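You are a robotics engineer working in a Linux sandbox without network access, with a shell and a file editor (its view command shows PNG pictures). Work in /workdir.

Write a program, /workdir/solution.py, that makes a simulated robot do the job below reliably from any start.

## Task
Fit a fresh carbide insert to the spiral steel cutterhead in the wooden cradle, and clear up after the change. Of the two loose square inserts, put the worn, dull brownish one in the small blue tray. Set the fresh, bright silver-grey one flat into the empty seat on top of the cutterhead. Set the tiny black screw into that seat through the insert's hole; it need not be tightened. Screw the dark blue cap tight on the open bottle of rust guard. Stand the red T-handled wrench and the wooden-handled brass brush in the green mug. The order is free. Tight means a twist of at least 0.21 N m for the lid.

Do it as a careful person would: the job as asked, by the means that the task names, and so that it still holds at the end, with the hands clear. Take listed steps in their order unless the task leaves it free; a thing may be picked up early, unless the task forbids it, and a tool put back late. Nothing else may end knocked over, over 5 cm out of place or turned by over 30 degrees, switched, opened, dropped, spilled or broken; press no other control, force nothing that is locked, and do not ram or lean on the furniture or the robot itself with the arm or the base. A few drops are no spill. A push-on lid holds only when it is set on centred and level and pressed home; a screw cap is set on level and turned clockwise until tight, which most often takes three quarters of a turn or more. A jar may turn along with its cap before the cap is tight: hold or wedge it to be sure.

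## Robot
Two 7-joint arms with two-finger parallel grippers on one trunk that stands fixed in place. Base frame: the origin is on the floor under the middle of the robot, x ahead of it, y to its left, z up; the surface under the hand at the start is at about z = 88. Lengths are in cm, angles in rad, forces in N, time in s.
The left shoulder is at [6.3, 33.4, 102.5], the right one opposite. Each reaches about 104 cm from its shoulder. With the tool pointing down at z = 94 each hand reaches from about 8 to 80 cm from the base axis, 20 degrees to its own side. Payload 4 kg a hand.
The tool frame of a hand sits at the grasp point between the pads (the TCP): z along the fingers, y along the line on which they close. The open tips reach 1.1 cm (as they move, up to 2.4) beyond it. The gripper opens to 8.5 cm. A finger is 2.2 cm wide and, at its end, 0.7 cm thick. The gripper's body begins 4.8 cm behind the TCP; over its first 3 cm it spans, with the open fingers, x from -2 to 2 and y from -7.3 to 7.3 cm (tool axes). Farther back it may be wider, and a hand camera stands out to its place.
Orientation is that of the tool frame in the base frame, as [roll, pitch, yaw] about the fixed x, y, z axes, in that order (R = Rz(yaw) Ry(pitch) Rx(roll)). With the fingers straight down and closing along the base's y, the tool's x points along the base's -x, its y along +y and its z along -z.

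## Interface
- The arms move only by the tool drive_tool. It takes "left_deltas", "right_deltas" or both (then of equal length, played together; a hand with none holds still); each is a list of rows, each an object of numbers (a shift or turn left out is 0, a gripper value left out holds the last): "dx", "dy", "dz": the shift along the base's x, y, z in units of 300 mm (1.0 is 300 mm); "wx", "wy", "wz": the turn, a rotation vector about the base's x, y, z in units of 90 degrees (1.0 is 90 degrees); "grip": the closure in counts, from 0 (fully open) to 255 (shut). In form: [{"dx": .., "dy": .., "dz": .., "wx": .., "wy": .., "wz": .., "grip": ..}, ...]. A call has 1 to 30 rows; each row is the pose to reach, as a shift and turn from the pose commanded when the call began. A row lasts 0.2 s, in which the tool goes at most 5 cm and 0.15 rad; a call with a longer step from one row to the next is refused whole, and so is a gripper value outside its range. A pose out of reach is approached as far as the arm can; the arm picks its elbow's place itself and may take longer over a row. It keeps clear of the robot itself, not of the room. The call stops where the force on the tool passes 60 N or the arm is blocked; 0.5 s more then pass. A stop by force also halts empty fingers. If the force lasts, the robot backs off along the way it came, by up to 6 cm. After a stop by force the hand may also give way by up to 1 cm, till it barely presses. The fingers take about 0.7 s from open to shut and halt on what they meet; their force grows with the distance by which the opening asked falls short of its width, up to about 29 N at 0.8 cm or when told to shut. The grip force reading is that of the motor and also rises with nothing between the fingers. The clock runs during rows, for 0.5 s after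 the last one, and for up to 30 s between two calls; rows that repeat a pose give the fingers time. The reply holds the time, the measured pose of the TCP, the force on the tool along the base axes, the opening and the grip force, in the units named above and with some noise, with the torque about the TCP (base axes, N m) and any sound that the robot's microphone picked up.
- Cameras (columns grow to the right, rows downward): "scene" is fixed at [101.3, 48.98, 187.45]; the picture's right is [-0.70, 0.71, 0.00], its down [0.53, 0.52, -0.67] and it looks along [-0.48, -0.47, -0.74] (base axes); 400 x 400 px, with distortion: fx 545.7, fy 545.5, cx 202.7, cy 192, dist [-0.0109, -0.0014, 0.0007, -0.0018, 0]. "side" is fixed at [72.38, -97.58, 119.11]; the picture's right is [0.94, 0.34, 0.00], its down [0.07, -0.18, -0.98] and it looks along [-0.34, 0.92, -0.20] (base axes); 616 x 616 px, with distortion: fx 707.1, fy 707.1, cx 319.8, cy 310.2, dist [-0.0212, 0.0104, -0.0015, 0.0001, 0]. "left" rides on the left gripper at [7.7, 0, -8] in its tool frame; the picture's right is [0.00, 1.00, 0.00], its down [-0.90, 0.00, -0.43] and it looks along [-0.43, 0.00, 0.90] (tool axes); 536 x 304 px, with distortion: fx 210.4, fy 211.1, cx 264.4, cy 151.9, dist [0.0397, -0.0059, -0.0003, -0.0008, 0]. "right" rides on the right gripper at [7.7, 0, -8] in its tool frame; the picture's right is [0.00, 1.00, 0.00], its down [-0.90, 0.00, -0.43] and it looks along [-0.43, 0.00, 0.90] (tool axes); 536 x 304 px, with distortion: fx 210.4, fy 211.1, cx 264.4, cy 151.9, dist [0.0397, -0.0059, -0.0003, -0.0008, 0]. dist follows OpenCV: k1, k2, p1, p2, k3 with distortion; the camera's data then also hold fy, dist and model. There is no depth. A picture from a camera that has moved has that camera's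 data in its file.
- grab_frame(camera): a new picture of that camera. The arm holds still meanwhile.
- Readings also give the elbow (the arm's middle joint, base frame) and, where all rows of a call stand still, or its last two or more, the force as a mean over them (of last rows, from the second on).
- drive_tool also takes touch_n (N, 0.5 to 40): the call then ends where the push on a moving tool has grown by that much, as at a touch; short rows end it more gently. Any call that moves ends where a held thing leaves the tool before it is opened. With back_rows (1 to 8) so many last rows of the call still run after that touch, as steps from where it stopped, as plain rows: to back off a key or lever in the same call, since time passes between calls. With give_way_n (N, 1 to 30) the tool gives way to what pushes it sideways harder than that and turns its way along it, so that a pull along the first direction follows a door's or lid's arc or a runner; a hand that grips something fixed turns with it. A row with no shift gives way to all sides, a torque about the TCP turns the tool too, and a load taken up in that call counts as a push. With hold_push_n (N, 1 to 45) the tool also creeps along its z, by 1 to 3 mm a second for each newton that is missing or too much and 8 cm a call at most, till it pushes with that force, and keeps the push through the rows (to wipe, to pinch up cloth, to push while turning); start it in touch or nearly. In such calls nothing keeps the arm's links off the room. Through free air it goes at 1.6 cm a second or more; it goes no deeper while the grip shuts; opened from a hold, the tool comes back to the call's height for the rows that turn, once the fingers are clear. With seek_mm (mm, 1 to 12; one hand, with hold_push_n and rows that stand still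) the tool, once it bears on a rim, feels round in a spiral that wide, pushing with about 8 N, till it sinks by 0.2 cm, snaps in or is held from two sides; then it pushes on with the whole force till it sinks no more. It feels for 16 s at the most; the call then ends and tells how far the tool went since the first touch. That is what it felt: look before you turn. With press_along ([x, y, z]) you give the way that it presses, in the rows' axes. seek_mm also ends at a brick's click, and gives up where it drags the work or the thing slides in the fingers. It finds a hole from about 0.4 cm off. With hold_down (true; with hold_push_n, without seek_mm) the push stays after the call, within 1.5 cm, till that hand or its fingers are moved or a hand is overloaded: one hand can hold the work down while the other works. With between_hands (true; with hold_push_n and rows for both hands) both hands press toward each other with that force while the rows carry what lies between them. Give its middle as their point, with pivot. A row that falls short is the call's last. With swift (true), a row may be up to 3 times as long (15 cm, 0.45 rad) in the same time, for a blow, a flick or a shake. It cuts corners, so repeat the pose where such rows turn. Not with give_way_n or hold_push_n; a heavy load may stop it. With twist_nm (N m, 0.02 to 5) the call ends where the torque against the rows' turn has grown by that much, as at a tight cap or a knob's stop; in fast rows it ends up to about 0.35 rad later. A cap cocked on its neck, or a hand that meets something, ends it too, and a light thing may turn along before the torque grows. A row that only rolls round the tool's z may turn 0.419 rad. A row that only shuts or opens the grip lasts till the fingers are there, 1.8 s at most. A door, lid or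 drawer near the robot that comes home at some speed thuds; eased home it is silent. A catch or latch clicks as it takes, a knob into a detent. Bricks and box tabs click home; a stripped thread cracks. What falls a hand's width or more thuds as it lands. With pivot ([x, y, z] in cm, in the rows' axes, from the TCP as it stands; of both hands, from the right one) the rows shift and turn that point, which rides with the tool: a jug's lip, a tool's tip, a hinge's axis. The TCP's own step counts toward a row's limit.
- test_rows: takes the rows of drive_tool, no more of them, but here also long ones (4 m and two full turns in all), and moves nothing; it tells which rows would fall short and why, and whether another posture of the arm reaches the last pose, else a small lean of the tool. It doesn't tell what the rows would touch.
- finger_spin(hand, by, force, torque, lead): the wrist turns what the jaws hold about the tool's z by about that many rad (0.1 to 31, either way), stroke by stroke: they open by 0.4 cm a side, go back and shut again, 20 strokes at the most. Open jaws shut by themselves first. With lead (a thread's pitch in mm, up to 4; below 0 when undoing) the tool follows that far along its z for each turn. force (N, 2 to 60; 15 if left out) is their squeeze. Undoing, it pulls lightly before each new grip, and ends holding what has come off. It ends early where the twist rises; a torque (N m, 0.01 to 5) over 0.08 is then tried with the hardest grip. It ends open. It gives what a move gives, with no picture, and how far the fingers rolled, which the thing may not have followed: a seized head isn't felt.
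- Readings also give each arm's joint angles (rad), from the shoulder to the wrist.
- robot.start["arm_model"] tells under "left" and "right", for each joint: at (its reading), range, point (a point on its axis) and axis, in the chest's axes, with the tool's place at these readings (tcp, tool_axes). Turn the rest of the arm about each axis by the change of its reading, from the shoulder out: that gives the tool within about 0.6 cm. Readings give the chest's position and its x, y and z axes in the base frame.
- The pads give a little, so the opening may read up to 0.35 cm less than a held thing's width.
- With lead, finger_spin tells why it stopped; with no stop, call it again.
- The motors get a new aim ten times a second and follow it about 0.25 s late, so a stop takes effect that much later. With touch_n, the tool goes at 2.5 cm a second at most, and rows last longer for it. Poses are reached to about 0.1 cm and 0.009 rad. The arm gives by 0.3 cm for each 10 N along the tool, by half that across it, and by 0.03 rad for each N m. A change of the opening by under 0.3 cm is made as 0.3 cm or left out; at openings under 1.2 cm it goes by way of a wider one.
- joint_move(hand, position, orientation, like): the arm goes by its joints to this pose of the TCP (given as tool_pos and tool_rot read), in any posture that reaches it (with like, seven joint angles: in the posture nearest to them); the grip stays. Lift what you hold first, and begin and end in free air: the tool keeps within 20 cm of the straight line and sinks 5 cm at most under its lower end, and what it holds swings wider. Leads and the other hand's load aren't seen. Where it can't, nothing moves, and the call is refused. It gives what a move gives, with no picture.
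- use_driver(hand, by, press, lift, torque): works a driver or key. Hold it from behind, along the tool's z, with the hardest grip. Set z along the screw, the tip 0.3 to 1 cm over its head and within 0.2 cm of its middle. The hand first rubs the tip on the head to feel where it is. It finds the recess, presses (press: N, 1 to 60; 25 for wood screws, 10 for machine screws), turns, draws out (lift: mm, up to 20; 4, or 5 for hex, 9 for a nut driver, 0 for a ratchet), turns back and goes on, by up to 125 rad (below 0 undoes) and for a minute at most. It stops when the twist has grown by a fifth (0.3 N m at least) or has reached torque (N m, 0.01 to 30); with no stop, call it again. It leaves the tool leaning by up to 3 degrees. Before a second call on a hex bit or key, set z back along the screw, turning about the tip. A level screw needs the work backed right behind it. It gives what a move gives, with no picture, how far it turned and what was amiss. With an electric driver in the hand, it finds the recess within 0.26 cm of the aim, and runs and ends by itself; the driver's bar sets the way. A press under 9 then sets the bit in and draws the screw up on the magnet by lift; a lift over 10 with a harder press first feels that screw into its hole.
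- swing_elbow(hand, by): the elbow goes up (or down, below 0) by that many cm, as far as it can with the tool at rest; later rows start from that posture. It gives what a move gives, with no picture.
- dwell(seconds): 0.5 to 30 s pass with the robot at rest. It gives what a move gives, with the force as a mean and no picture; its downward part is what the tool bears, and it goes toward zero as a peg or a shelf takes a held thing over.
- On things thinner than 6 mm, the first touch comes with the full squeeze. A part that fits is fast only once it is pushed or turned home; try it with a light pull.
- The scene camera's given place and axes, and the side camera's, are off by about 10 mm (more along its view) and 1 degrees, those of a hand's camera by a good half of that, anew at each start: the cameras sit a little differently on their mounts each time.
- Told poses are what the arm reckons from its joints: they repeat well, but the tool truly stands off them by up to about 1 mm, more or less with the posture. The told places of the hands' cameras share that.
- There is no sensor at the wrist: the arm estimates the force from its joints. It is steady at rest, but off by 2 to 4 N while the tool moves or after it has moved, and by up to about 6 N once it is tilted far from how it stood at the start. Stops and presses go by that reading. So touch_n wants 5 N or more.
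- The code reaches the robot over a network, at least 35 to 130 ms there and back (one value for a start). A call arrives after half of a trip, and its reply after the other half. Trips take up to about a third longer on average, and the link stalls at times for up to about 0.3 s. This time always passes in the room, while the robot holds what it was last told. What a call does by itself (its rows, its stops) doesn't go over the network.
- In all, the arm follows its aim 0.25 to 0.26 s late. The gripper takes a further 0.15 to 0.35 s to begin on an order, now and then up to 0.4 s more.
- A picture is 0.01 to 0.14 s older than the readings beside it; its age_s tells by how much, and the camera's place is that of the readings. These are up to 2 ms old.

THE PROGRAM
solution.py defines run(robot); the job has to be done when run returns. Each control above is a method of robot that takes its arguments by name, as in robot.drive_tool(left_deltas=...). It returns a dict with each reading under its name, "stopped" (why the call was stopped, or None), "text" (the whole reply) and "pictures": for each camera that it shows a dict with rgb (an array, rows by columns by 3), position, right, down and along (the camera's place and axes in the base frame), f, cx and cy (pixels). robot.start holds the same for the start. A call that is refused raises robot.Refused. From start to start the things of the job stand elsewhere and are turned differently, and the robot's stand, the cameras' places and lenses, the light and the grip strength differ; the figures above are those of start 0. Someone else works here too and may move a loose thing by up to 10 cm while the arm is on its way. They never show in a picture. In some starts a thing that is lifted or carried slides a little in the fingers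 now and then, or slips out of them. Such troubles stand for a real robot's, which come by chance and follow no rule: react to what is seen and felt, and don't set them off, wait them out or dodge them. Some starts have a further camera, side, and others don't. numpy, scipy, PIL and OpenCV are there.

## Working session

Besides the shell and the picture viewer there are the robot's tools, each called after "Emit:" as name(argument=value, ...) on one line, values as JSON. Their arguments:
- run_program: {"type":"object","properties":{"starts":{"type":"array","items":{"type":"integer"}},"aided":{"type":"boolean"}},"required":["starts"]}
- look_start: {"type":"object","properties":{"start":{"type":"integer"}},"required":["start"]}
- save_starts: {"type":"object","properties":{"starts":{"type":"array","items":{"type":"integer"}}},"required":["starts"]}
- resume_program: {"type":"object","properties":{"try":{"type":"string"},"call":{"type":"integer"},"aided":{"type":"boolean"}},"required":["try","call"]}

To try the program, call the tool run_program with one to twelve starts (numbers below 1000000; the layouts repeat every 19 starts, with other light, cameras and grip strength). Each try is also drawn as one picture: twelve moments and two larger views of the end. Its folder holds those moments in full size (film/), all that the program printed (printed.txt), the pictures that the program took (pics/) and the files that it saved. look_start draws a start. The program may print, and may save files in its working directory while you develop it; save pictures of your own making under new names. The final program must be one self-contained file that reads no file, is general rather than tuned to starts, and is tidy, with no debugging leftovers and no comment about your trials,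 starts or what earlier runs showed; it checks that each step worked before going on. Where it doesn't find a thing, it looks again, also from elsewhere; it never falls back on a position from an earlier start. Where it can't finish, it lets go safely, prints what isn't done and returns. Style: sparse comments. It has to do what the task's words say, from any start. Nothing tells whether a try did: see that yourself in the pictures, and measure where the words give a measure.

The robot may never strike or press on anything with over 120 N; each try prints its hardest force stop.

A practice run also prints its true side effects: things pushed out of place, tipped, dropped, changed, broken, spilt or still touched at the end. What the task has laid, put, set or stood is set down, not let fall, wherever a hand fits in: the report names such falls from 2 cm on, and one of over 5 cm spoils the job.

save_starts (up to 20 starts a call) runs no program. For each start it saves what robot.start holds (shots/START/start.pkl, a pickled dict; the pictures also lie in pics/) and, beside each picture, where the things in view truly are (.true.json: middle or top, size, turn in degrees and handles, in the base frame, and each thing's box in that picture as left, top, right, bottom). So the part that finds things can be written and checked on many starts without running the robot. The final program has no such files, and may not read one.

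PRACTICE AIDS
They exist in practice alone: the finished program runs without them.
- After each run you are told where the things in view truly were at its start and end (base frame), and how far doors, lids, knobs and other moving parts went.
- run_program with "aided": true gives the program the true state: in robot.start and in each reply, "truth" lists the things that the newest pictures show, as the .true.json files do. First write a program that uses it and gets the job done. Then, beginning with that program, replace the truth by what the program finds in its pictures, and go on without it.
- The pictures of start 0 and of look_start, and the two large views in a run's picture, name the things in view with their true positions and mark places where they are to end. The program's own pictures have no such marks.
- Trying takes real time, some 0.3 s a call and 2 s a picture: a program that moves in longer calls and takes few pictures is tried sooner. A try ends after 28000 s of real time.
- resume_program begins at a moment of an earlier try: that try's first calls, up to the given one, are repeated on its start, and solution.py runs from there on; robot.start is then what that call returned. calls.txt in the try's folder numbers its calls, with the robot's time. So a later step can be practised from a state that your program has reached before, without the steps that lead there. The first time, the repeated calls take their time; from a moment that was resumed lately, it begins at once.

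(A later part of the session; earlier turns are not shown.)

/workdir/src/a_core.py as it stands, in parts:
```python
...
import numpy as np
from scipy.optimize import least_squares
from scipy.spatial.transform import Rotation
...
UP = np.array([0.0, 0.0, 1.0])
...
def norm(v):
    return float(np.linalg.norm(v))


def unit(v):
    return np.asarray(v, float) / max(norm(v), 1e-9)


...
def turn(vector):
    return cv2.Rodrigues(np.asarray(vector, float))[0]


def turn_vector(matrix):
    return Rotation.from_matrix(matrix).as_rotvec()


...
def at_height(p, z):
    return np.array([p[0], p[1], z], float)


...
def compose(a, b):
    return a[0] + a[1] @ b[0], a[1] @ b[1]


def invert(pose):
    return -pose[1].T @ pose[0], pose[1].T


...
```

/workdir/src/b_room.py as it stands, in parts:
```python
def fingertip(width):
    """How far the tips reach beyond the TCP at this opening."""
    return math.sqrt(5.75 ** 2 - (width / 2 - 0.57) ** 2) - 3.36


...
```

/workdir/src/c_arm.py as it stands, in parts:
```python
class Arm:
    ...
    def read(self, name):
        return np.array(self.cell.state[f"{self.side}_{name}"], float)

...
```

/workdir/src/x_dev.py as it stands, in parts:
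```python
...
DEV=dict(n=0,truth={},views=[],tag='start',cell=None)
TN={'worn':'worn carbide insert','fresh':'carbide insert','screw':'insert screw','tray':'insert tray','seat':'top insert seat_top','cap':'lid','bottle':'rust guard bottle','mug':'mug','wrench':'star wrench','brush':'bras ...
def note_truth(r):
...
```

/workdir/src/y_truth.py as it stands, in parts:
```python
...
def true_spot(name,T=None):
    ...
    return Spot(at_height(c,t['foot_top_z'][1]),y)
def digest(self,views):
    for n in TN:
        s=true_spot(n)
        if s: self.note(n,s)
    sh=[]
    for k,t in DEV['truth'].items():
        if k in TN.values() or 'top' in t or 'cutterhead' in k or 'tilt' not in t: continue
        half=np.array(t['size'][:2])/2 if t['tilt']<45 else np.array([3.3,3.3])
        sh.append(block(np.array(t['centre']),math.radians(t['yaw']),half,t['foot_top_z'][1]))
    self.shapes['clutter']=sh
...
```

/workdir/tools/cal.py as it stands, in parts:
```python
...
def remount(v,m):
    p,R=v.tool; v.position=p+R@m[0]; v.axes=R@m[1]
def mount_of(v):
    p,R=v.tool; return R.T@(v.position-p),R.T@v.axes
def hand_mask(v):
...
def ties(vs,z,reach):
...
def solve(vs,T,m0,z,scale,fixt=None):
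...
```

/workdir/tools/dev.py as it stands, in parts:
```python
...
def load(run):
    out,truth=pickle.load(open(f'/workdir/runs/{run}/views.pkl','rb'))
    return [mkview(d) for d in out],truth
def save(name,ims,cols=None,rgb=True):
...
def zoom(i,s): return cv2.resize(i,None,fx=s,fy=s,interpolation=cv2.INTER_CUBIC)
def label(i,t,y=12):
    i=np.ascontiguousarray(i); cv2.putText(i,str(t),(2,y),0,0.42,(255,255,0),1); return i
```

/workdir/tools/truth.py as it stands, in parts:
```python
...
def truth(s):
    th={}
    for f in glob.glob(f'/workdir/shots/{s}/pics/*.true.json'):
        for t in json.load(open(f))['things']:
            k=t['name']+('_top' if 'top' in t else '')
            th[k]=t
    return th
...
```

View /workdir/view/a.png

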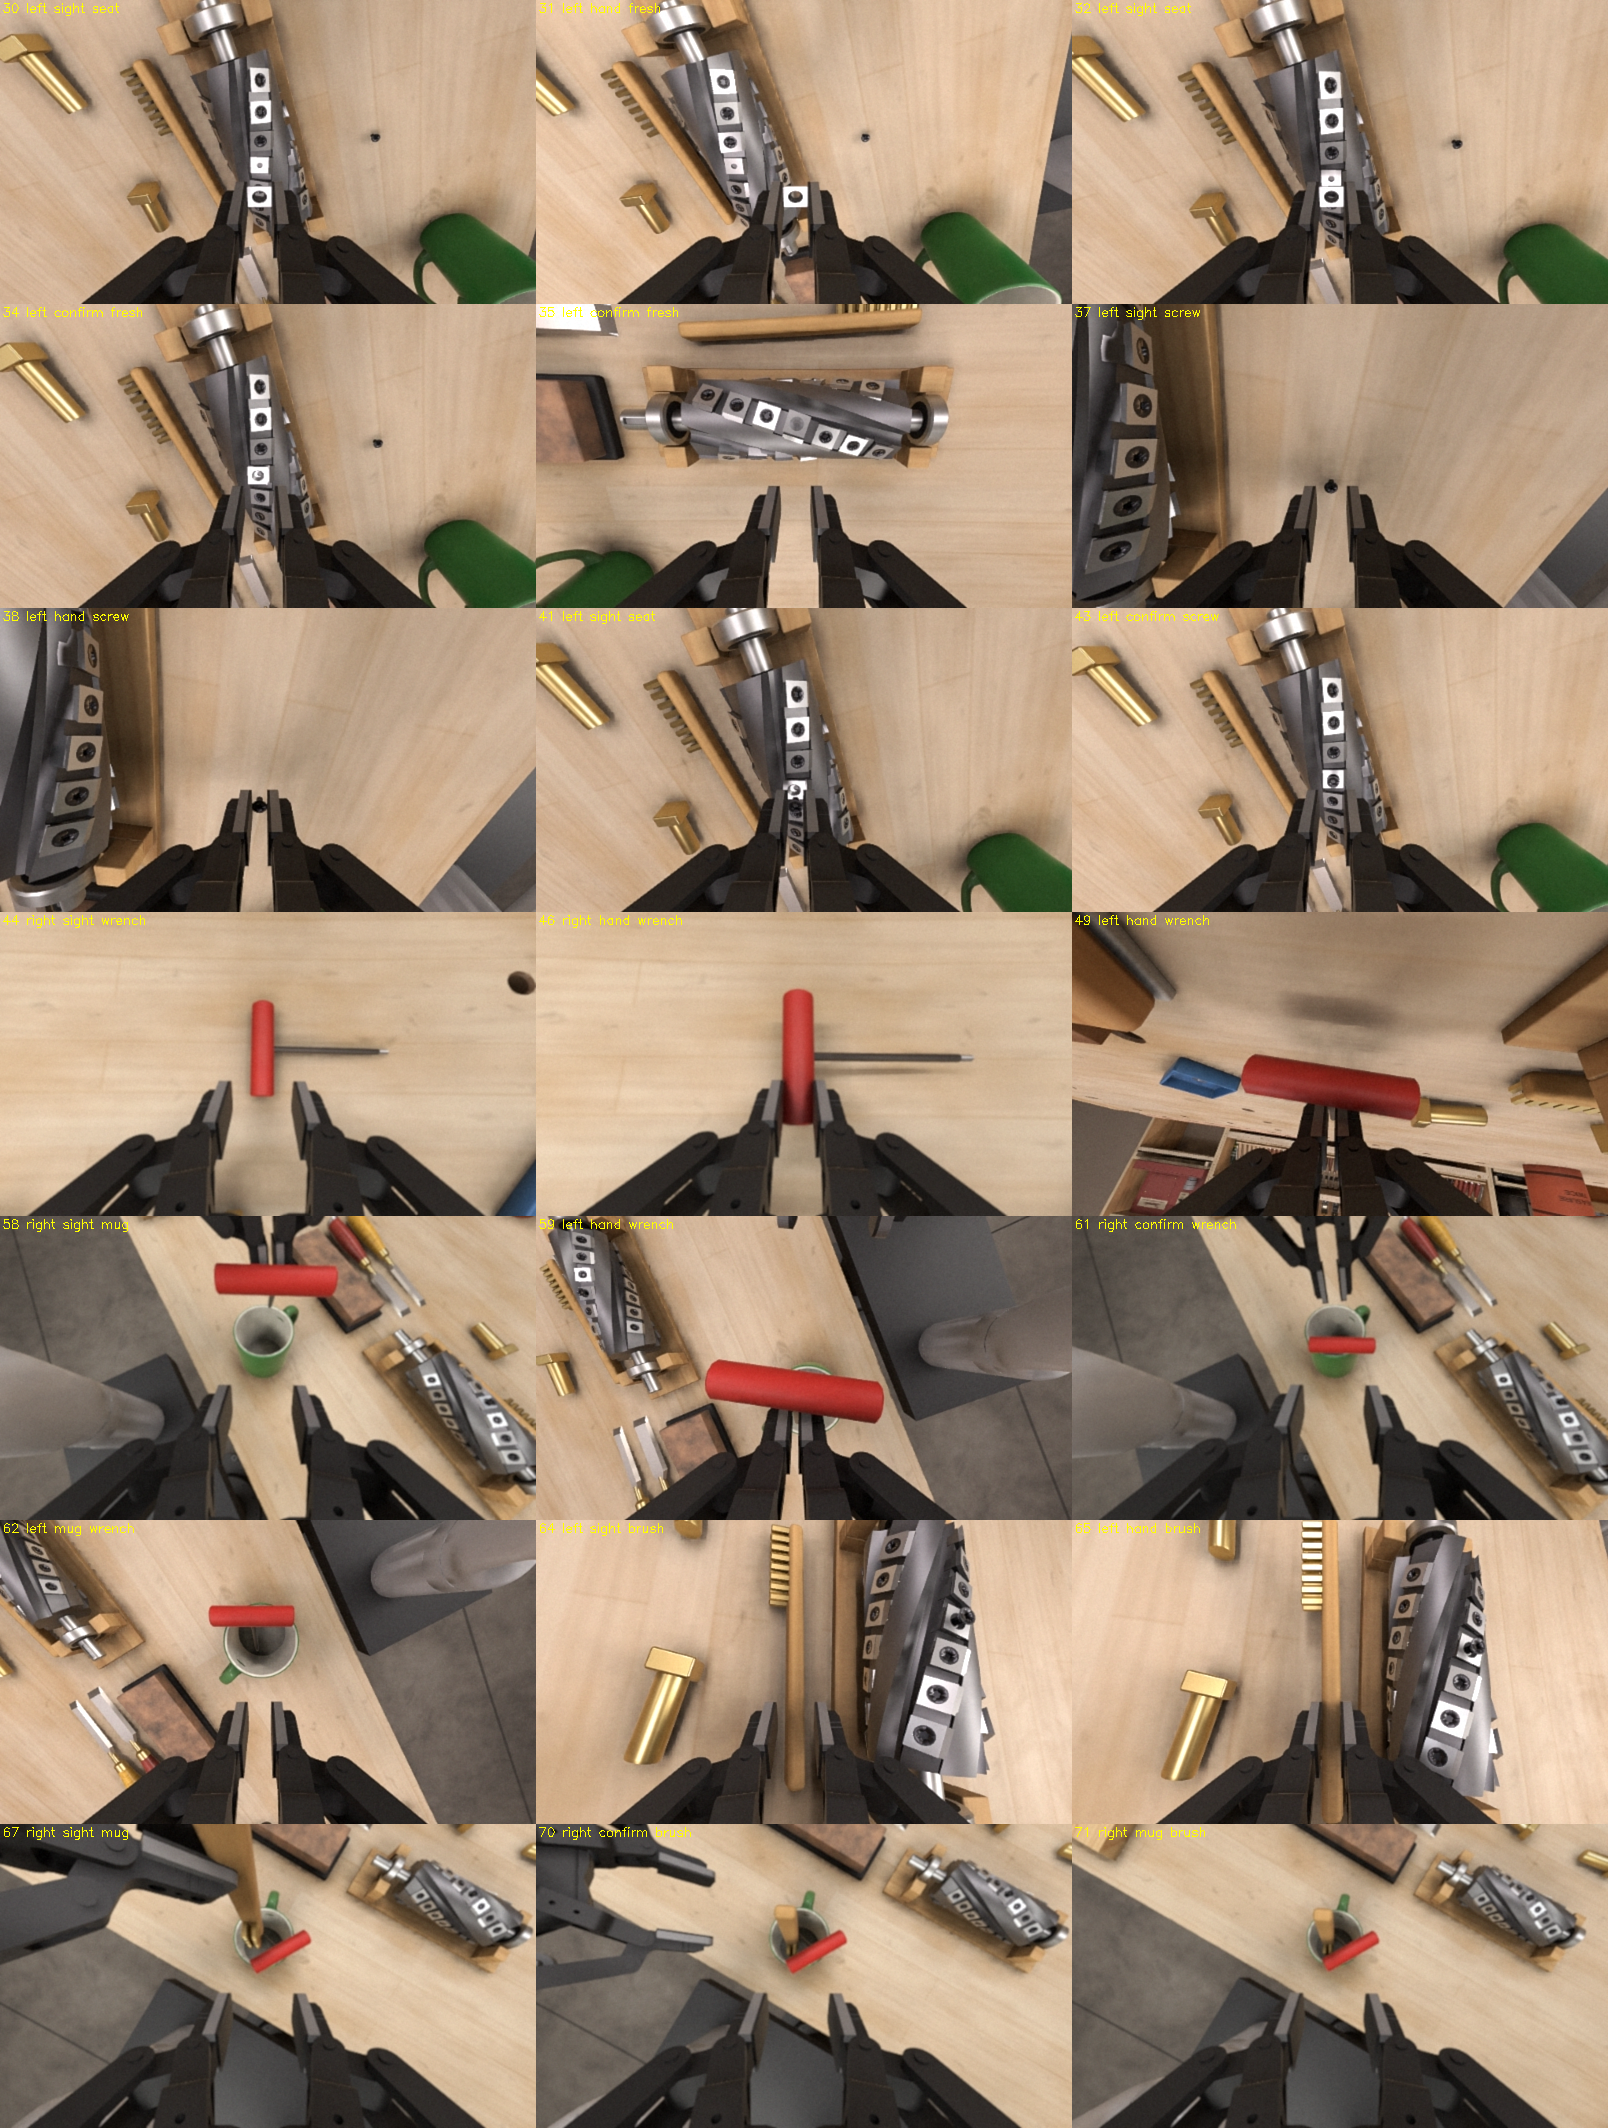

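```bash
cd /workdir && cp -r src src_v1 && cat > src/d_view.py <<'EOF'


def ramp(values, low, high):
    return np.clip((values - low) / (high - low), 0, 1)


def sample(image, pixels):
    pixels = np.clip(pixels, -50, 2000).astype(np.float32)
    return cv2.remap(image, pixels[..., 0], pixels[..., 1], cv2.INTER_LINEAR)


class View:
    """A picture with the pose of its camera."""

    def __init__(self, picture, arm=None):
        self.rgb = np.ascontiguousarray(picture["rgb"])
        self.focal = np.array([picture["f"], picture.get("fy", picture["f"])], float)
        self.middle = np.array([picture["cx"], picture["cy"]], float)
        self.dist = np.array(picture.get("dist", np.zeros(5)), float)
        self.position = np.array(picture["position"], float)
        self.axes = np.array([picture["right"], picture["down"], picture["along"]], float).T
        self.tool = self.opening = None
        if arm:
            self.tool, self.opening = arm.pose, arm.opening
            self.mount(arm.mount)

    def mount(self, mount):
        self.position, self.axes = compose(self.tool, mount)

    def distort(self, x, y):
        k1, k2, p1, p2, k3 = self.dist
        r2 = np.minimum(x * x + y * y, 3.0)
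        gain = 1 + r2 * (k1 + r2 * (k2 + r2 * k3))
        return (x * gain + 2 * p1 * x * y + p2 * (r2 + 2 * x * x),
                y * gain + 2 * p2 * x * y + p1 * (r2 + 2 * y * y))

    def project(self, points):
        c = (np.asarray(points, float) - self.position) @ self.axes
        depth = np.maximum(c[..., 2], 1e-2)
        return np.stack(self.distort(c[..., 0] / depth, c[..., 1] / depth), -1) * self.focal + self.middle

    def rays(self, pixels):
        goal = (np.asarray(pixels, float) - self.middle) / self.focal
        xy = goal
        for _ in range(6):
            xy = xy + goal - np.stack(self.distort(xy[..., 0], xy[..., 1]), -1)
        return np.concatenate([xy, np.ones_like(xy[..., :1])], -1) @ self.axes.T

    def hit(self, pixels, z):
        rays = self.rays(pixels)
        return self.position + rays * ((z - self.position[2]) / np.minimum(rays[..., 2:], -1e-3))

    def outline(self, corners):
        """Points round a convex body as seen from here, or along a single edge, and their outward normals."""
        pixels = self.project(corners)
        ring = [0, 1]
        if len(corners) > 2:
            ring = cv2.convexHull(np.clip(pixels, -3000, 3000).astype(np.float32), returnPoints=False)[:, 0]
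            ring = np.r_[ring, ring[0]]
        way = np.r_[0, np.cumsum(np.linalg.norm(np.diff(pixels[ring], axis=0), axis=1))]
        count = int(np.clip(way[-1] / 2, 5, 200))
        at = (np.arange(count) + 0.5) * way[-1] / count
        points, ahead = (np.stack([np.interp(at + more, way, axis) for axis in corners[ring].T], -1) for more in (0, 0.2))
        along = self.project(ahead) - self.project(points)
        return points, along[:, ::-1] * [1, -1] / np.maximum(np.linalg.norm(along, axis=1, keepdims=True), 1e-9)

    def edges(self, paint, pixels, normals, reach):
        """How far along each normal the paint falls off most steeply, and by how much; nan where it is hidden."""
        steps = np.arange(-reach - 2, reach + 2.1, 0.25)
        across = pixels[:, None] + normals[:, None] * steps[:, None]
        fall = -8 * gaussian_filter1d(sample(self.paints[paint], across), 2.5, axis=1, order=1)
        seen = sample(self.free, across) > 0.99
        usable = (seen[:, :-16] & seen[:, 8:-8] & seen[:, 16:]) * fall[:, 8:-8]
        peak = (usable * (1 - 0.4 * (steps[8:-8] / reach) ** 2)).argmax(1)
        rows = np.arange(len(peak))
        before, top, after = (fall[rows, peak + k] for k in (7, 8, 9))
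        offsets = steps[peak + 8] + np.clip((before - after) / np.minimum(before - 2 * top + after, -1e-6), -2, 2) / 8
        return offsets, np.where(seen[:, len(steps) // 2], usable[rows, peak], np.nan)


def snap(views, parts, frame, slack, reaches):
    """Move a frame within slack (three shifts, three turns) till its parts' outlines lie on the edges seen.

    Returns the frame and the share of the outline in sight that found its edge.
    """
    slack, gone, share = np.array(slack, float), np.zeros(6), 0.0
    for reach in reaches:
        found = []
        for view, (paint, corners) in product(views, parts):
            points, normals = view.outline(corners @ frame[1].T + frame[0])
            pixels = view.project(points)
            moves = [axis for axis in frame[1].T] + [np.cross(axis, points - frame[0]) for axis in frame[1].T]
            rates = [((view.project(points + 1e-3 * move) - pixels) * normals).sum(1) * 1e3 for move in moves]
            found.append(np.c_[(*rates, *view.edges(paint, pixels, normals, reach))])
        found = np.vstack(found)
        found = found[np.isfinite(found[:, 7])]
        if len(found) < 8:
            return frame, 0.0
        rates, offsets, trust = found[:, :6] * slack, found[:, 6], ramp(found[:, 7], 0.04, 0.25)
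        step = np.zeros(6)
        for scale in (1.0, 0.5, 0.3, 0.2, 0.2, 0.2):
            weighted = rates.T * trust / (1 + ((offsets - rates @ step) / (scale * (reach + 1))) ** 2)
            step = np.linalg.solve(weighted @ rates + 4 * np.eye(6), weighted @ offsets - 4 * gone)
        gone += step
        frame = compose(frame, (step[:3] * slack[:3], turn(step[3:] * slack[3:])))
        share = float(np.mean((found[:, 7] > 0.08) & (np.abs(offsets - rates @ step) < 1.5)))
    return frame, share


def finger_edges(width):
    """Edges of the fingertips in the tool frame, their dark side to the right: those against the bench come first."""
    h, tip = width / 2, fingertip(width) + 0.035
    edges = np.array([[(-1.1, h, tip - 3.3), (-1.1, h, tip - 0.9)], [(-0.4, h, tip), (0.4, h, tip)],
                      [(1.015, h + 0.15, tip - 0.22), (1.015, h + 0.6, tip - 0.22)],
                      [(1.1, h + 0.13, tip - 0.8), (1.1, h + 0.13, tip - 3.5)][::-1],
                      [(1.1, h + 0.64, tip - 1.5), (1.1, h + 0.64, tip - 3.5)]])
    return [each for edge in edges for each in (edge, edge[::-1] * [1, -1, 1])]
EOF
sed -i 's/^from scipy.optimize import least_squares/from scipy.ndimage import distance_transform_edt, gaussian_filter1d, map_coordinates/' src/a_core.py
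cat >> tools/dev.py <<'EOF'
RUNS=['018_start0']+[f'019_start{i}' for i in range(1,7)]+[f'020_start{i}' for i in (5,6,7,8,9,17)]+[f'022_start{i}' for i in (10,11,12)]+[f'025_start{i}' for i in (13,14,15,16,18,23,24,29)]
from scipy.optimize import least_squares
EOF
cat > tools/c1.py <<'EOF'
from cal import *
import copy
def toolview(v,m):
    w=copy.copy(v);w.position,w.axes=m;return w
def fcal(V,m0,use2=True,final=(0,1,2,3,4)):
    m=m0
    groups=[V[:3],V[3:6]] if use2 else [V[:3]]
    ws=[]
    for G in groups:
        w=toolview(G[0],m0)
        g=np.max([v.rgb.mean(2) for v in G],0).astype(np.float32)
        w.paints={'dark':-g/200}; w.free=np.ones(g.shape,np.float32); ws.append(w)
    fr=(np.zeros(3),np.eye(3))
    E=finger_edges(ws[0].opening)
    fr,s=snap(ws[:1],[('dark',e) for e in E[:6]],fr,(1,1,1,0,0,0),(24,20,16,10,6,4))
    fr,s=snap(ws[:1],[('dark',E[2*k+j]) for k in final for j in (0,1)],fr,(1,1,1,.02,.02,.02),(3,2,1.5,1.5))
    return compose(invert(fr),m0),s,ws,fr
if __name__=='__main__':
    out={}
    for r in RUNS:
        vs,tr=load(r)
        for side in ('left','right'):
            V=[v for v in vs[:12] if v.side==side]
            m0=mount_of(V[0])
            m,s,ws,fr=fcal(V,m0)
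            for v in V: remount(v,m)
            T=ties(V,88.,6)
            m2,z,res=solve(V,T,m,88.,(0.2,0.05,0.025),fixt=lambda R:m[0])
            out[r,side]=m,m2,z
            print(r,side,'shift',m[0]-m0[0],'rot',np.degrees(turn_vector(m0[1].T@m[1])),'share %.2f'%s,'tie-rot',np.degrees(turn_vector(m[1].T@m2[1])),'z %.2f'%z,len(res),np.median(res).round(3))
    pickle.dump(out,open('cal1.pkl','wb'))
EOF
cd tools && time python c1.py
```

```text
018_start0 left shift [-0.274  0.059 -0.93 ] rot [-0.07   0.003  0.307] share 0.43 tie-rot [-0.478 -0.219  0.132] z 88.01 168 0.057
018_start0 right shift [-0.579  0.067  0.624] rot [-0.13  -0.22  -0.104] share 0.41 tie-rot [-0.231 -0.142  0.035] z 88.01 142 0.14
019_start1 left shift [ 0.194 -0.422 -0.042] rot [ 0.038 -0.042 -0.172] share 0.39 tie-rot [-0.057 -0.002 -0.099] z 87.96 223 0.061
019_start1 right shift [-0.681 -0.488  0.859] rot [0.1   0.379 0.328] share 0.40 tie-rot [0.116 0.009 0.087] z 87.91 180 0.087
019_start2 left shift [ 0.005  0.04  -0.023] rot [ 0.111 -0.044 -0.162] share 0.41 tie-rot [ 0.208 -0.06  -0.049] z 87.98 194 0.061
019_start2 right shift [-0.286 -0.309  0.528] rot [0.035 0.194 0.331] share 0.38 tie-rot [-0.033 -0.044 -0.025] z 88.06 248 0.127
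019_start3 left shift [-0.255  0.157 -1.286] rot [ 0.004 -0.039  0.53 ] share 0.43 tie-rot [-0.04  -0.246  0.088] z 88.03 138 0.069
019_start3 right shift [ 0.215  0.775 -0.05 ] rot [-0.083 -0.136  0.129] share 0.41 tie-rot [-0.672 -0.241  0.133] z 88.07 327 0.068
019_start4 left shift [ 0.109 -0.082 -0.402] rot [-0.001  0.113  0.164] share 0.42 tie-rot [ 0.064  0.108 -0.027] z 87.98 303 0.102
019_start4 right shift [ 0.34   0.342 -0.99 ] rot [-0.08   0.24  -0.009] share 0.43 tie-rot [-0.394  0.03  -0.022] z 88.02 351 0.111
019_start5 left shift [-0.424  0.139  0.516] rot [ 0.019  0.253 -0.305] share 0.41 tie-rot [0.157 0.34  0.059] z 87.90 150 0.079
019_start5 right shift [-0.272  0.054  0.466] rot [0.074 0.007 0.165] share 0.41 tie-rot [ 0.132 -0.088 -0.101] z 87.96 248 0.115
019_start6 left shift [ 0.688 -0.314 -0.167] rot [-0.087 -0.04  -0.001] share 0.41 tie-rot [-0.088 -0.165  0.114] z 88.05 231 0.113
019_start6 right shift [-0.014 -0.507 -0.244] rot [-0.037  0.048  0.197] share 0.41 tie-rot [ 0.169 -0.101 -0.02 ] z 87.98 210 0.115
020_start5 left shift [-0.425  0.142  0.519] rot [ 0.021  0.234 -0.308] share 0.41 tie-rot [0.162 0.371 0.138] z 87.90 159 0.068
020_start5 right shift [-0.274  0.052  0.464] rot [0.084 0.021 0.164] share 0.41 tie-rot [ 0.151 -0.1   -0.026] z 87.98 267 0.12
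020_start6 left shift [ 0.688 -0.314 -0.167] rot [-0.087 -0.04  -0.001] share 0.41 tie-rot [-0.06  -0.162  0.096] z 88.08 246 0.121
020_start6 right shift [-0.014 -0.509 -0.248] rot [-0.017  0.058  0.196] share 0.41 tie-rot [ 0.106 -0.098 -0.009] z 88.00 229 0.114
020_start7 left shift [-0.336 -0.426 -0.474] rot [0.064 0.097 0.482] share 0.42 tie-rot [-0.188 -0.176  0.063] z 87.94 187 0.087
020_start7 right shift [-0.759 -0.506  0.505] rot [ 0.027 -0.191 -0.314] share 0.41 tie-rot [-0.192 -0.388  0.045] z 88.01 176 0.114
020_start8 left shift [-0.    -0.663 -0.113] rot [-0.147  0.127 -0.132] share 0.41 tie-rot [-0.725 -0.117  0.071] z 88.11 256 0.055
020_start8 right shift [-0.501 -0.074  0.244] rot [ 0.003  0.065 -0.273] share 0.41 tie-rot [-0.029 -0.045  0.095] z 87.99 227 0.089
020_start9 left shift [-0.402 -0.488 -0.197] rot [-0.01  -0.095 -0.104] share 0.42 tie-rot [-0.191 -0.214  0.053] z 87.95 110 0.079
020_start9 right shift [-0.021  0.002  0.117] rot [ 0.158 -0.289 -0.523] share 0.41 tie-rot [ 0.236 -0.291  0.024] z 87.94 298 0.073
020_start17 left shift [-0.205  0.24  -0.315] rot [0.067 0.455 0.351] share 0.42 tie-rot [ 0.05   0.295 -0.089] z 87.99 189 0.093
020_start17 right shift [ 1.074 -0.069 -0.269] rot [-0.044  0.299  0.508] share 0.41 tie-rot [ 0.13  -0.144  0.015] z 87.98 204 0.157
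022_start10 left shift [-0.342  0.281 -0.05 ] rot [0.093 0.24  0.417] share 0.42 tie-rot [ 0.272  0.14  -0.037] z 88.07 245 0.07
022_start10 right shift [-0.171 -0.224  0.861] rot [-0.126  0.131  0.16 ] share 0.40 tie-rot [-0.398 -0.002  0.017] z 88.06 228 0.049
022_start11 left shift [ 0.639 -0.438  0.003] rot [ 0.15  -0.073 -0.065] share 0.41 tie-rot [ 0.787 -0.185 -0.078] z 87.92 307 0.073
022_start11 right shift [ 0.416 -0.081 -1.179] rot [ 0.068 -0.023 -0.411] share 0.42 tie-rot [ 0.     0.208 -0.238] z 88.00 349 0.1
022_start12 left shift [-0.209 -0.168  1.335] rot [0.157 0.359 0.39 ] share 0.35 tie-rot [ 0.14   0.098 -0.092] z 87.99 205 0.067
022_start12 right shift [-0.316  0.107 -0.446] rot [-0.068  0.103 -0.165] share 0.40 tie-rot [-0.133  0.096  0.014] z 87.97 187 0.124
025_start13 left shift [ 0.24   0.317 -0.426] rot [ 0.033 -0.005  0.132] share 0.42 tie-rot [0.101 0.007 0.01 ] z 87.99 272 0.069
025_start13 right shift [-0.736  0.125 -0.315] rot [ 0.093  0.02  -0.351] share 0.42 tie-rot [-0.097  0.202 -0.241] z 87.94 199 0.101
025_start14 left shift [-0.267 -0.279  0.023] rot [0.078 0.226 0.174] share 0.42 tie-rot [ 0.092  0.101 -0.043] z 88.03 200 0.079
025_start14 right shift [-0.02   0.114 -0.846] rot [0.054 0.407 0.31 ] share 0.42 tie-rot [-0.223  0.464 -0.219] z 87.99 236 0.086
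025_start15 left shift [-0.436  0.259 -0.487] rot [-0.141 -0.007  0.008] share 0.42 tie-rot [-0.6   -0.049  0.075] z 87.93 177 0.09
025_start15 right shift [-0.049 -0.257 -0.165] rot [-0.128 -0.008 -0.258] share 0.41 tie-rot [-0.298 -0.135 -0.034] z 87.97 267 0.126
025_start16 left shift [-0.592 -0.014 -0.235] rot [0.072 0.167 0.328] share 0.43 tie-rot [ 0.009 -0.096  0.16 ] z 87.98 121 0.075
025_start16 right shift [-0.719  0.352 -0.409] rot [0.16  0.321 0.416] share 0.43 tie-rot [ 0.272  0.011 -0.044] z 87.95 167 0.086
025_start18 left shift [-0.783  0.031  1.176] rot [0.001 0.401 0.278] share 0.40 tie-rot [-0.229  0.054 -0.087] z 88.09 150 0.087
025_start18 right shift [ 0.677 -0.373 -0.351] rot [-0.07  -0.188 -0.097] share 0.41 tie-rot [ 0.006 -0.585  0.118] z 88.10 274 0.089
025_start23 left shift [-0.757  0.077  0.015] rot [ 0.011  0.183 -0.009] share 0.42 tie-rot [-0.236  0.014 -0.259] z 87.94 194 0.095
025_start23 right shift [-0.256 -0.084 -0.3  ] rot [ 0.027 -0.084 -0.209] share 0.41 tie-rot [ 0.263 -0.359  0.017] z 87.95 309 0.114
025_start24 left shift [-0.429 -0.041 -0.106] rot [-0.082 -0.029  0.15 ] share 0.42 tie-rot [-0.115 -0.159  0.204] z 88.05 160 0.084
025_start24 right shift [ 0.196 -0.988 -0.942] rot [ 0.129 -0.051  0.23 ] share 0.43 tie-rot [ 0.226 -0.166  0.212] z 87.86 277 0.103
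025_start29 left shift [ 0.022 -0.529  0.072] rot [-0.014 -0.157  0.195] share 0.41 tie-rot [-0.075 -0.259  0.079] z 87.90 269 0.083
025_start29 right shift [0.473 0.799 0.113] rot [ 0.13  -0.036 -0.097] share 0.41 tie-rot [ 0.144 -0.273  0.117] z 88.04 391 0.105
real	0m26.138s
user	0m24.157s
sys	0m2.587s
```

```bash
cd /workdir && python - <<'EOF'
s=open('src/d_view.py').read()
s=s.replace("(1.1, h + 0.13, tip - 3.5)][::-1],","(1.1, h + 0.13, tip - 3.5)],").replace("[(1.1, h + 0.64, tip - 1.5), (1.1, h + 0.64, tip - 3.5)]","[(1.1, h + 0.64, tip - 3.5), (1.1, h + 0.64, tip - 1.5)]")
open('src/d_view.py','w').write(s)
EOF
cat > tools/c2.py <<'EOF'
from c1 import *
ref=pickle.load(open('cal1.pkl','rb'))
data=[]
for r in RUNS:
    vs,tr=load(r)
    for side in ('left','right'):
        V=[v for v in vs[:12] if v.side==side]
        data.append((r,side,V,mount_of(V[0])))
def two(V,m0,mode):
    m,s,ws,fr=fcal(V,m0)
    for w in ws:
        g=-w.paints['dark']*200
        w.paints={'dark':-g/100}
    if mode>=1:
        class Both:
            pass
    views=ws[:1] if mode==0 else ws
    for w in views:
        w.own=[('dark',e) for e in finger_edges(w.opening)]
    return ws,fr
D=[];RES=[]
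for r,side,V,m0 in data:
    ws,fr=two(V,m0,0)
    fr,s=snap(ws[:1],ws[0].own,fr,(3,3,3,.05,.05,.05),(2,1.5,1.5,1.5))
    m=compose(invert(fr),m0)
    D.append(np.r_[np.degrees(turn_vector(m[1].T@ref[r,side][1][1])),s])
    row=[]
    for w in ws:
        w.position,w.axes=m
        for e in finger_edges(w.opening):
            p,n=w.outline(e); o,st=w.edges('dark',w.project(p),n,2.0)
            row.append((np.nanmedian(o),np.nanmedian(st)))
    RES.append(row)
D=np.array(D);print(D.mean(0),D.std(0),np.abs(D).max(0))
RES=np.array(RES)
print('off',np.nanmean(RES[...,0],0).reshape(2,-1));print('std',np.nanstd(RES[...,0],0).reshape(2,-1));print('str',np.nanmean(RES[...,1],0).reshape(2,-1))
ims=[]
for w in ws:
    im=zoom(np.dstack([255*(-w.paints['dark']*100/255)**.6]*3)[170:,120:420],4).astype(np.uint8)
    for e in finger_edges(w.opening):
        for u in w.project(w.outline(e)[0]): cv2.circle(im,tuple(np.round((u-[120,170]+0.5)*4-0.5).astype(int)),1,(255,0,0),-1)
    ims.append(im)
save('a',ims,1)
EOF
cd tools && time python c2.py
```

```text
[-0.053 -0.102  0.015  0.998] [0.105 0.071 0.093 0.005] [0.36  0.304 0.336 1.   ]
off [[ 0.042  0.036  0.124  0.123 -0.083 -0.095 -0.013  0.01  -0.069 -0.04 ]
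 [-0.116 -0.238 -0.061 -0.206 -0.013 -0.01   0.302  0.447 -0.37  -0.477]]
std [[0.092 0.087 0.057 0.061 0.108 0.182 0.083 0.086 0.038 0.045]
 [0.143 0.168 0.156 0.174 0.239 0.129 0.178 0.154 0.181 0.153]]
str [[1.221 1.111 1.136 1.12  0.526 0.515 0.605 0.609 0.654 0.655]
 [1.004 1.086 1.009 1.026 0.632 0.636 0.586 0.585 0.653 0.635]]
real	0m8.282s
user	0m8.237s
sys	0m0.244s
```

View /workdir/view/a.png

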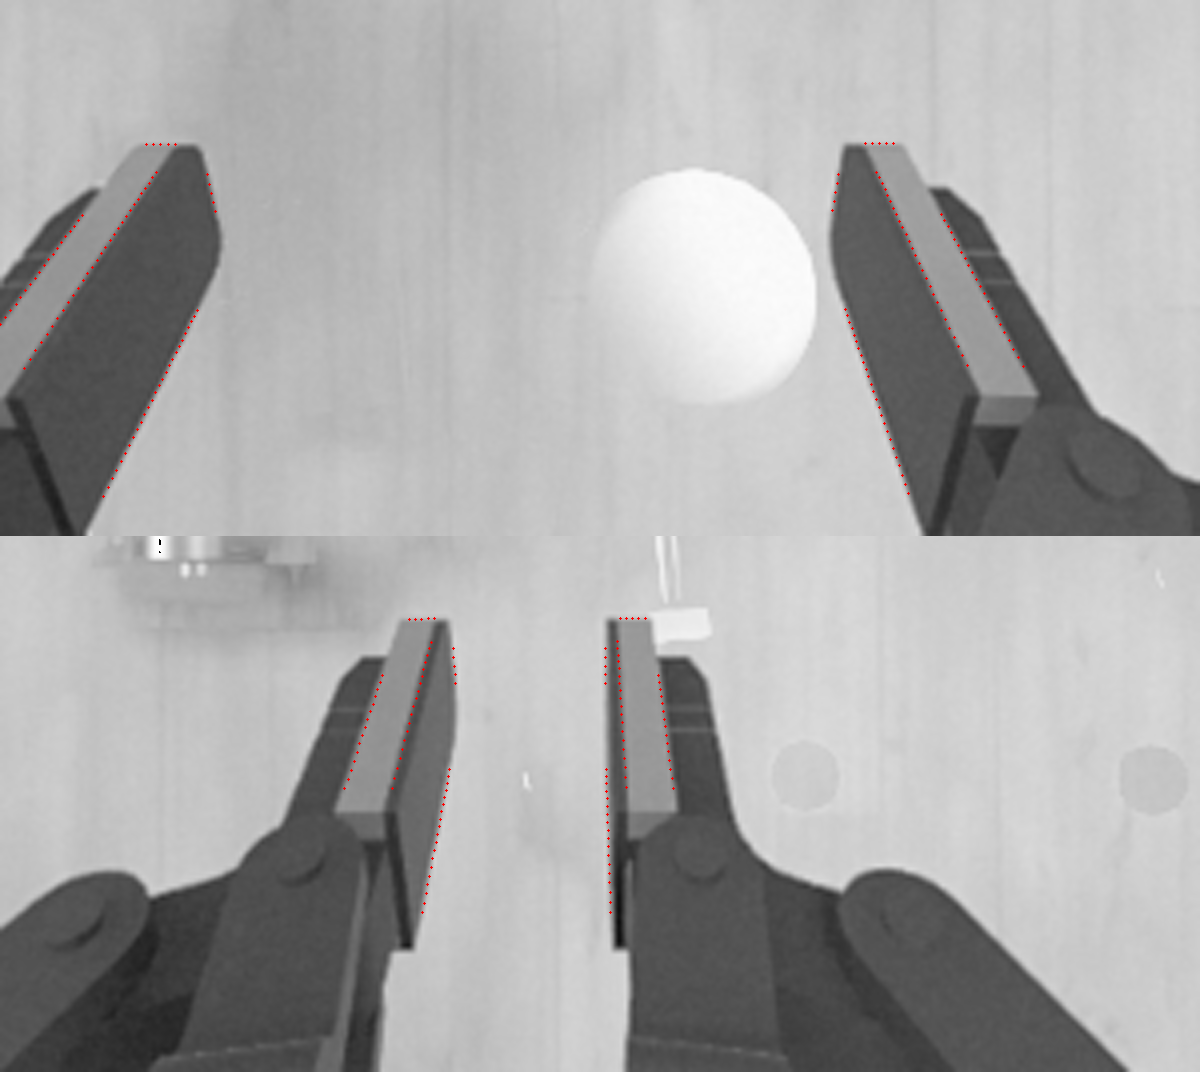

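```bash
cd /workdir && cat > tools/c3.py <<'EOF'
from c1 import *
out={}
for r in RUNS:
    vs,tr=load(r)
    for side in ('left','right'):
        V=[v for v in vs[:12] if v.side==side]
        m0=mount_of(V[0]); w=toolview(V[0],m0)
        g=np.max([v.rgb.mean(2) for v in V[:3]],0).astype(np.float32)
        w.paints={'dark':-g/100}; w.free=np.ones(g.shape,np.float32)
        E=[('dark',e) for e in finger_edges(w.opening)]
        fr,s=snap([w],E[:6],(np.zeros(3),np.eye(3)),(1,1,1,0,0,0),(24,20,16,10,6,4))
        fr,s=snap([w],E,fr,(3,3,3,.05,.05,.05),(3,2,1.5,1.5,1.5))
        out[r,side]=compose(invert(fr),m0)
        if s<0.97: print(r,side,s)
pickle.dump(out,open('mounts.pkl','wb'))
EOF
cat >> tools/dev.py <<'EOF'
TN={'worn':'worn carbide insert','fresh':'carbide insert','screw':'insert screw','tray':'insert tray','seat':'top insert seat_top','cap':'lid','bottle':'rust guard bottle','mug':'mug','wrench':'star wrench','brush':'brass brush'}
_src=open('/workdir/src/y_truth.py').read(); exec(_src[:_src.index('def digest')])
def loadc(run):
    M=pickle.load(open('/workdir/tools/mounts.pkl','rb')); V,T=load(run)
    for v in V:
        if (run,v.side) in M: v.mount(M[run,v.side])
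    return V,T
def crop(v,p,half=1.6,n=96,img=None):
    a=np.linspace(-half,half,n);X,Y=np.meshgrid(a,a,indexing='ij')
    uv=v.project(np.dstack([p[0]-X,p[1]-Y,0*X+p[2]])).astype(np.float32)
    return cv2.remap(v.rgb if img is None else img,uv[...,0],uv[...,1],cv2.INTER_CUBIC)
def inview(v,p,m=8):
    u=v.project(p); return m<u[0]<536-m and m<u[1]<304-m
EOF
cd tools && python c3.py && cat > s1.py <<'EOF'
from cal import *
rows=[]
for r in RUNS:
    V,T=loadc(r); row=[]
    for n in ('worn','fresh','screw'):
        s=true_spot(n,V[11].truth); c=[]
        for v in V[:12]:
            u=v.project(s.p)
            if inview(v,s.p) and hand_mask(v)[int(u[1]),int(u[0])]: c.append(crop(v,s.p,1.8,60))
        k=7 if n!='screw' else 6
        c=c[:k]+[np.zeros((60,60,3),np.uint8)]*(k-len(c))
        row+=c+[np.full((60,60,3),255,np.uint8)]
    row[-1]=label(row[-1]*0,r[4:].replace('start','')+r[:3],30)
    rows+=row
save('a',rows,len(row))
EOF
python s1.py
```

```text
(no output)
```

View /workdir/view/a.png

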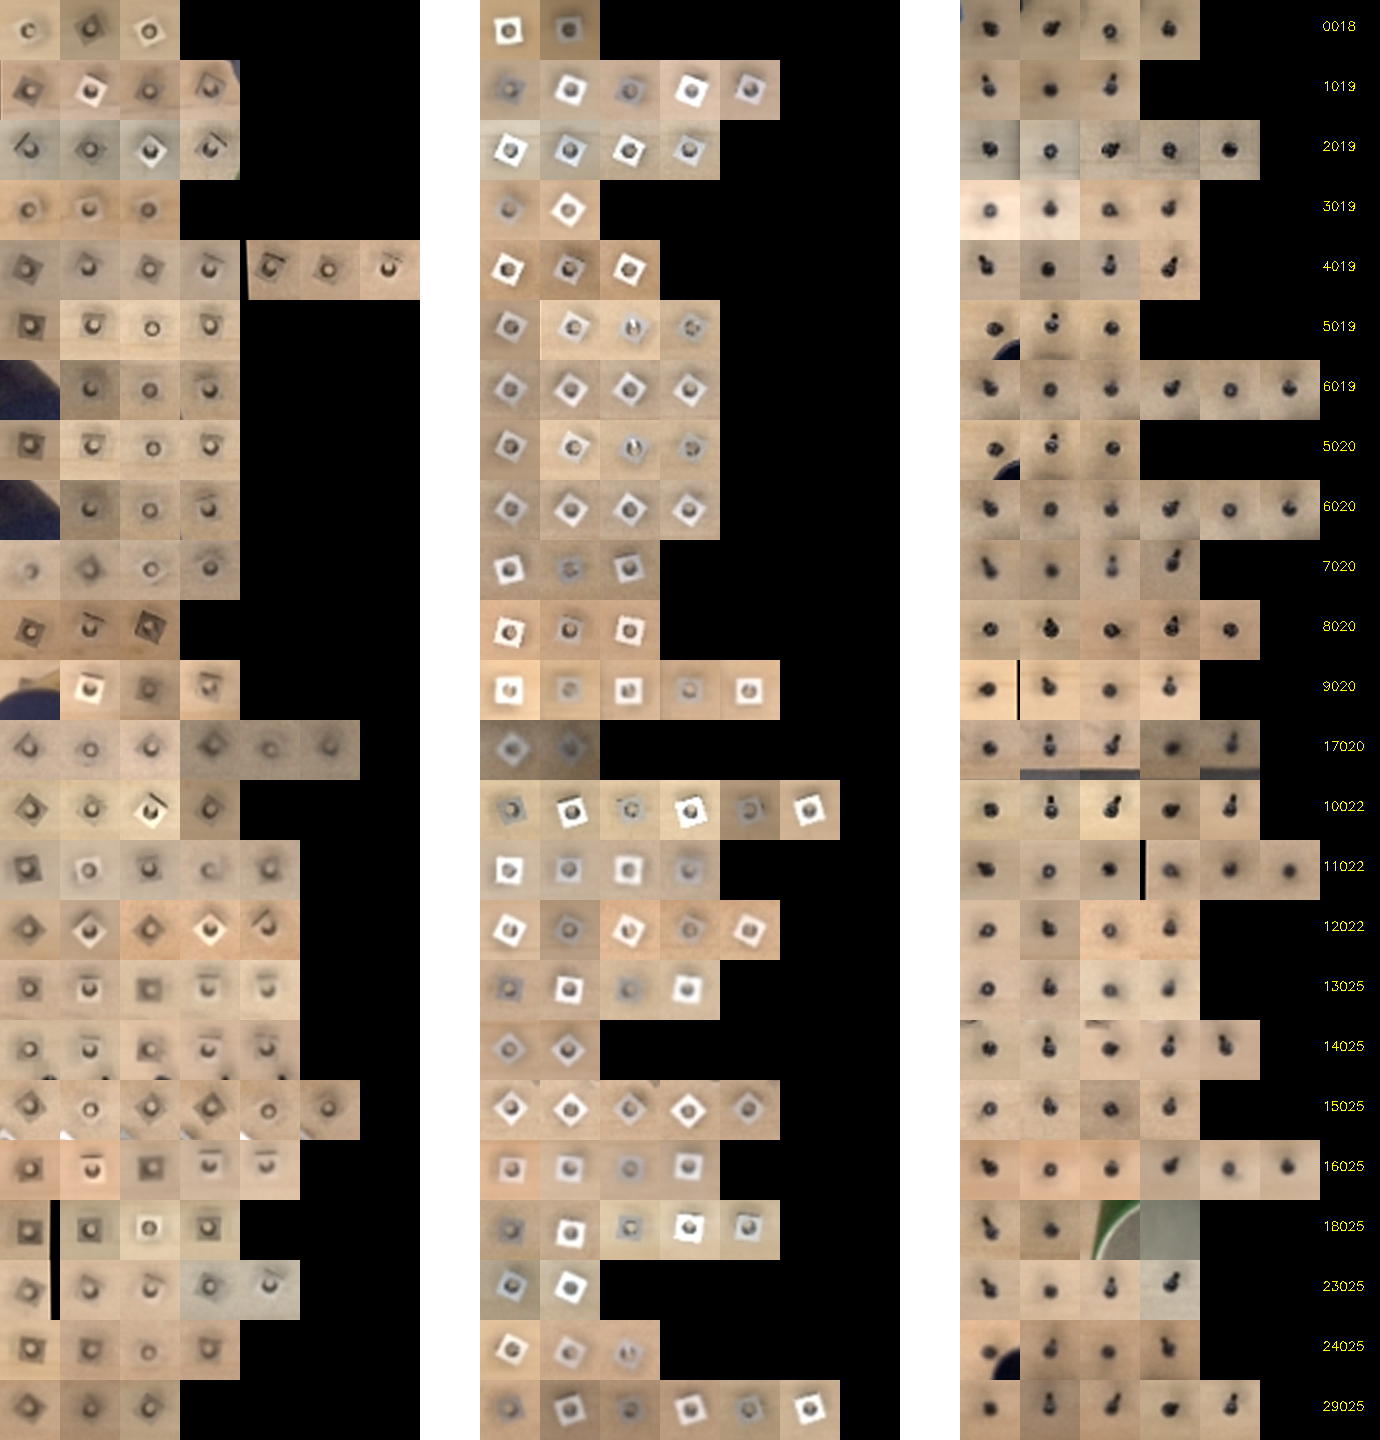

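```bash
cd /workdir/tools && cat > s2.py <<'EOF'
from cal import *
rows=[]
for r in RUNS:
    V,T=loadc(r); row=[]
    def pick(tag,held=None,k=2,last=True):
        c=[v for v in V if v.tag==tag and (held is None or v.held==held)]
        return c[-k:] if last else c[:k]
    def cen(n,v):
        t=v.truth[TN[n]]; return np.array(t['centre'])+UP*(0.37 if n=='screw' else 0.125)
    def tcrop(v,p,half=1.6,n=64):
        a=np.linspace(-half,half,n);X,Y=np.meshgrid(a,a,indexing='ij')
        R=v.tool[1]; ex=unit(at_height(R[:,0],0)); ey=unit(at_height(R[:,1],0))
        uv=v.project(p-X[...,None]*ex+Y[...,None]*ey).astype(np.float32)
        return cv2.remap(v.rgb,uv[...,0],uv[...,1],cv2.INTER_CUBIC)
    for n in ('worn','fresh','screw'):
        for tag,k in (('sight '+n,2),('hand '+n,3 if n!='worn' else 2),('confirm '+n,1)):
            L=pick(tag,k=k,last=tag[0]!='c')
            row+=[tcrop(v,cen(n,v)) for v in L]+[np.zeros((64,64,3),np.uint8)]*(k-len(L))
        if n!='worn':
            L=pick('sight seat',n,2); row+=[tcrop(v,true_spot('seat',v.truth).p) for v in L]+[np.zeros((64,64,3),np.uint8)]*(2-len(L))
    row.append(label(row[-1]*0,r[4:].replace('start','')+'/'+r[:3],30))
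    rows+=row
save('a',rows,len(row))
EOF
python s2.py
```

```text
(no output)
```

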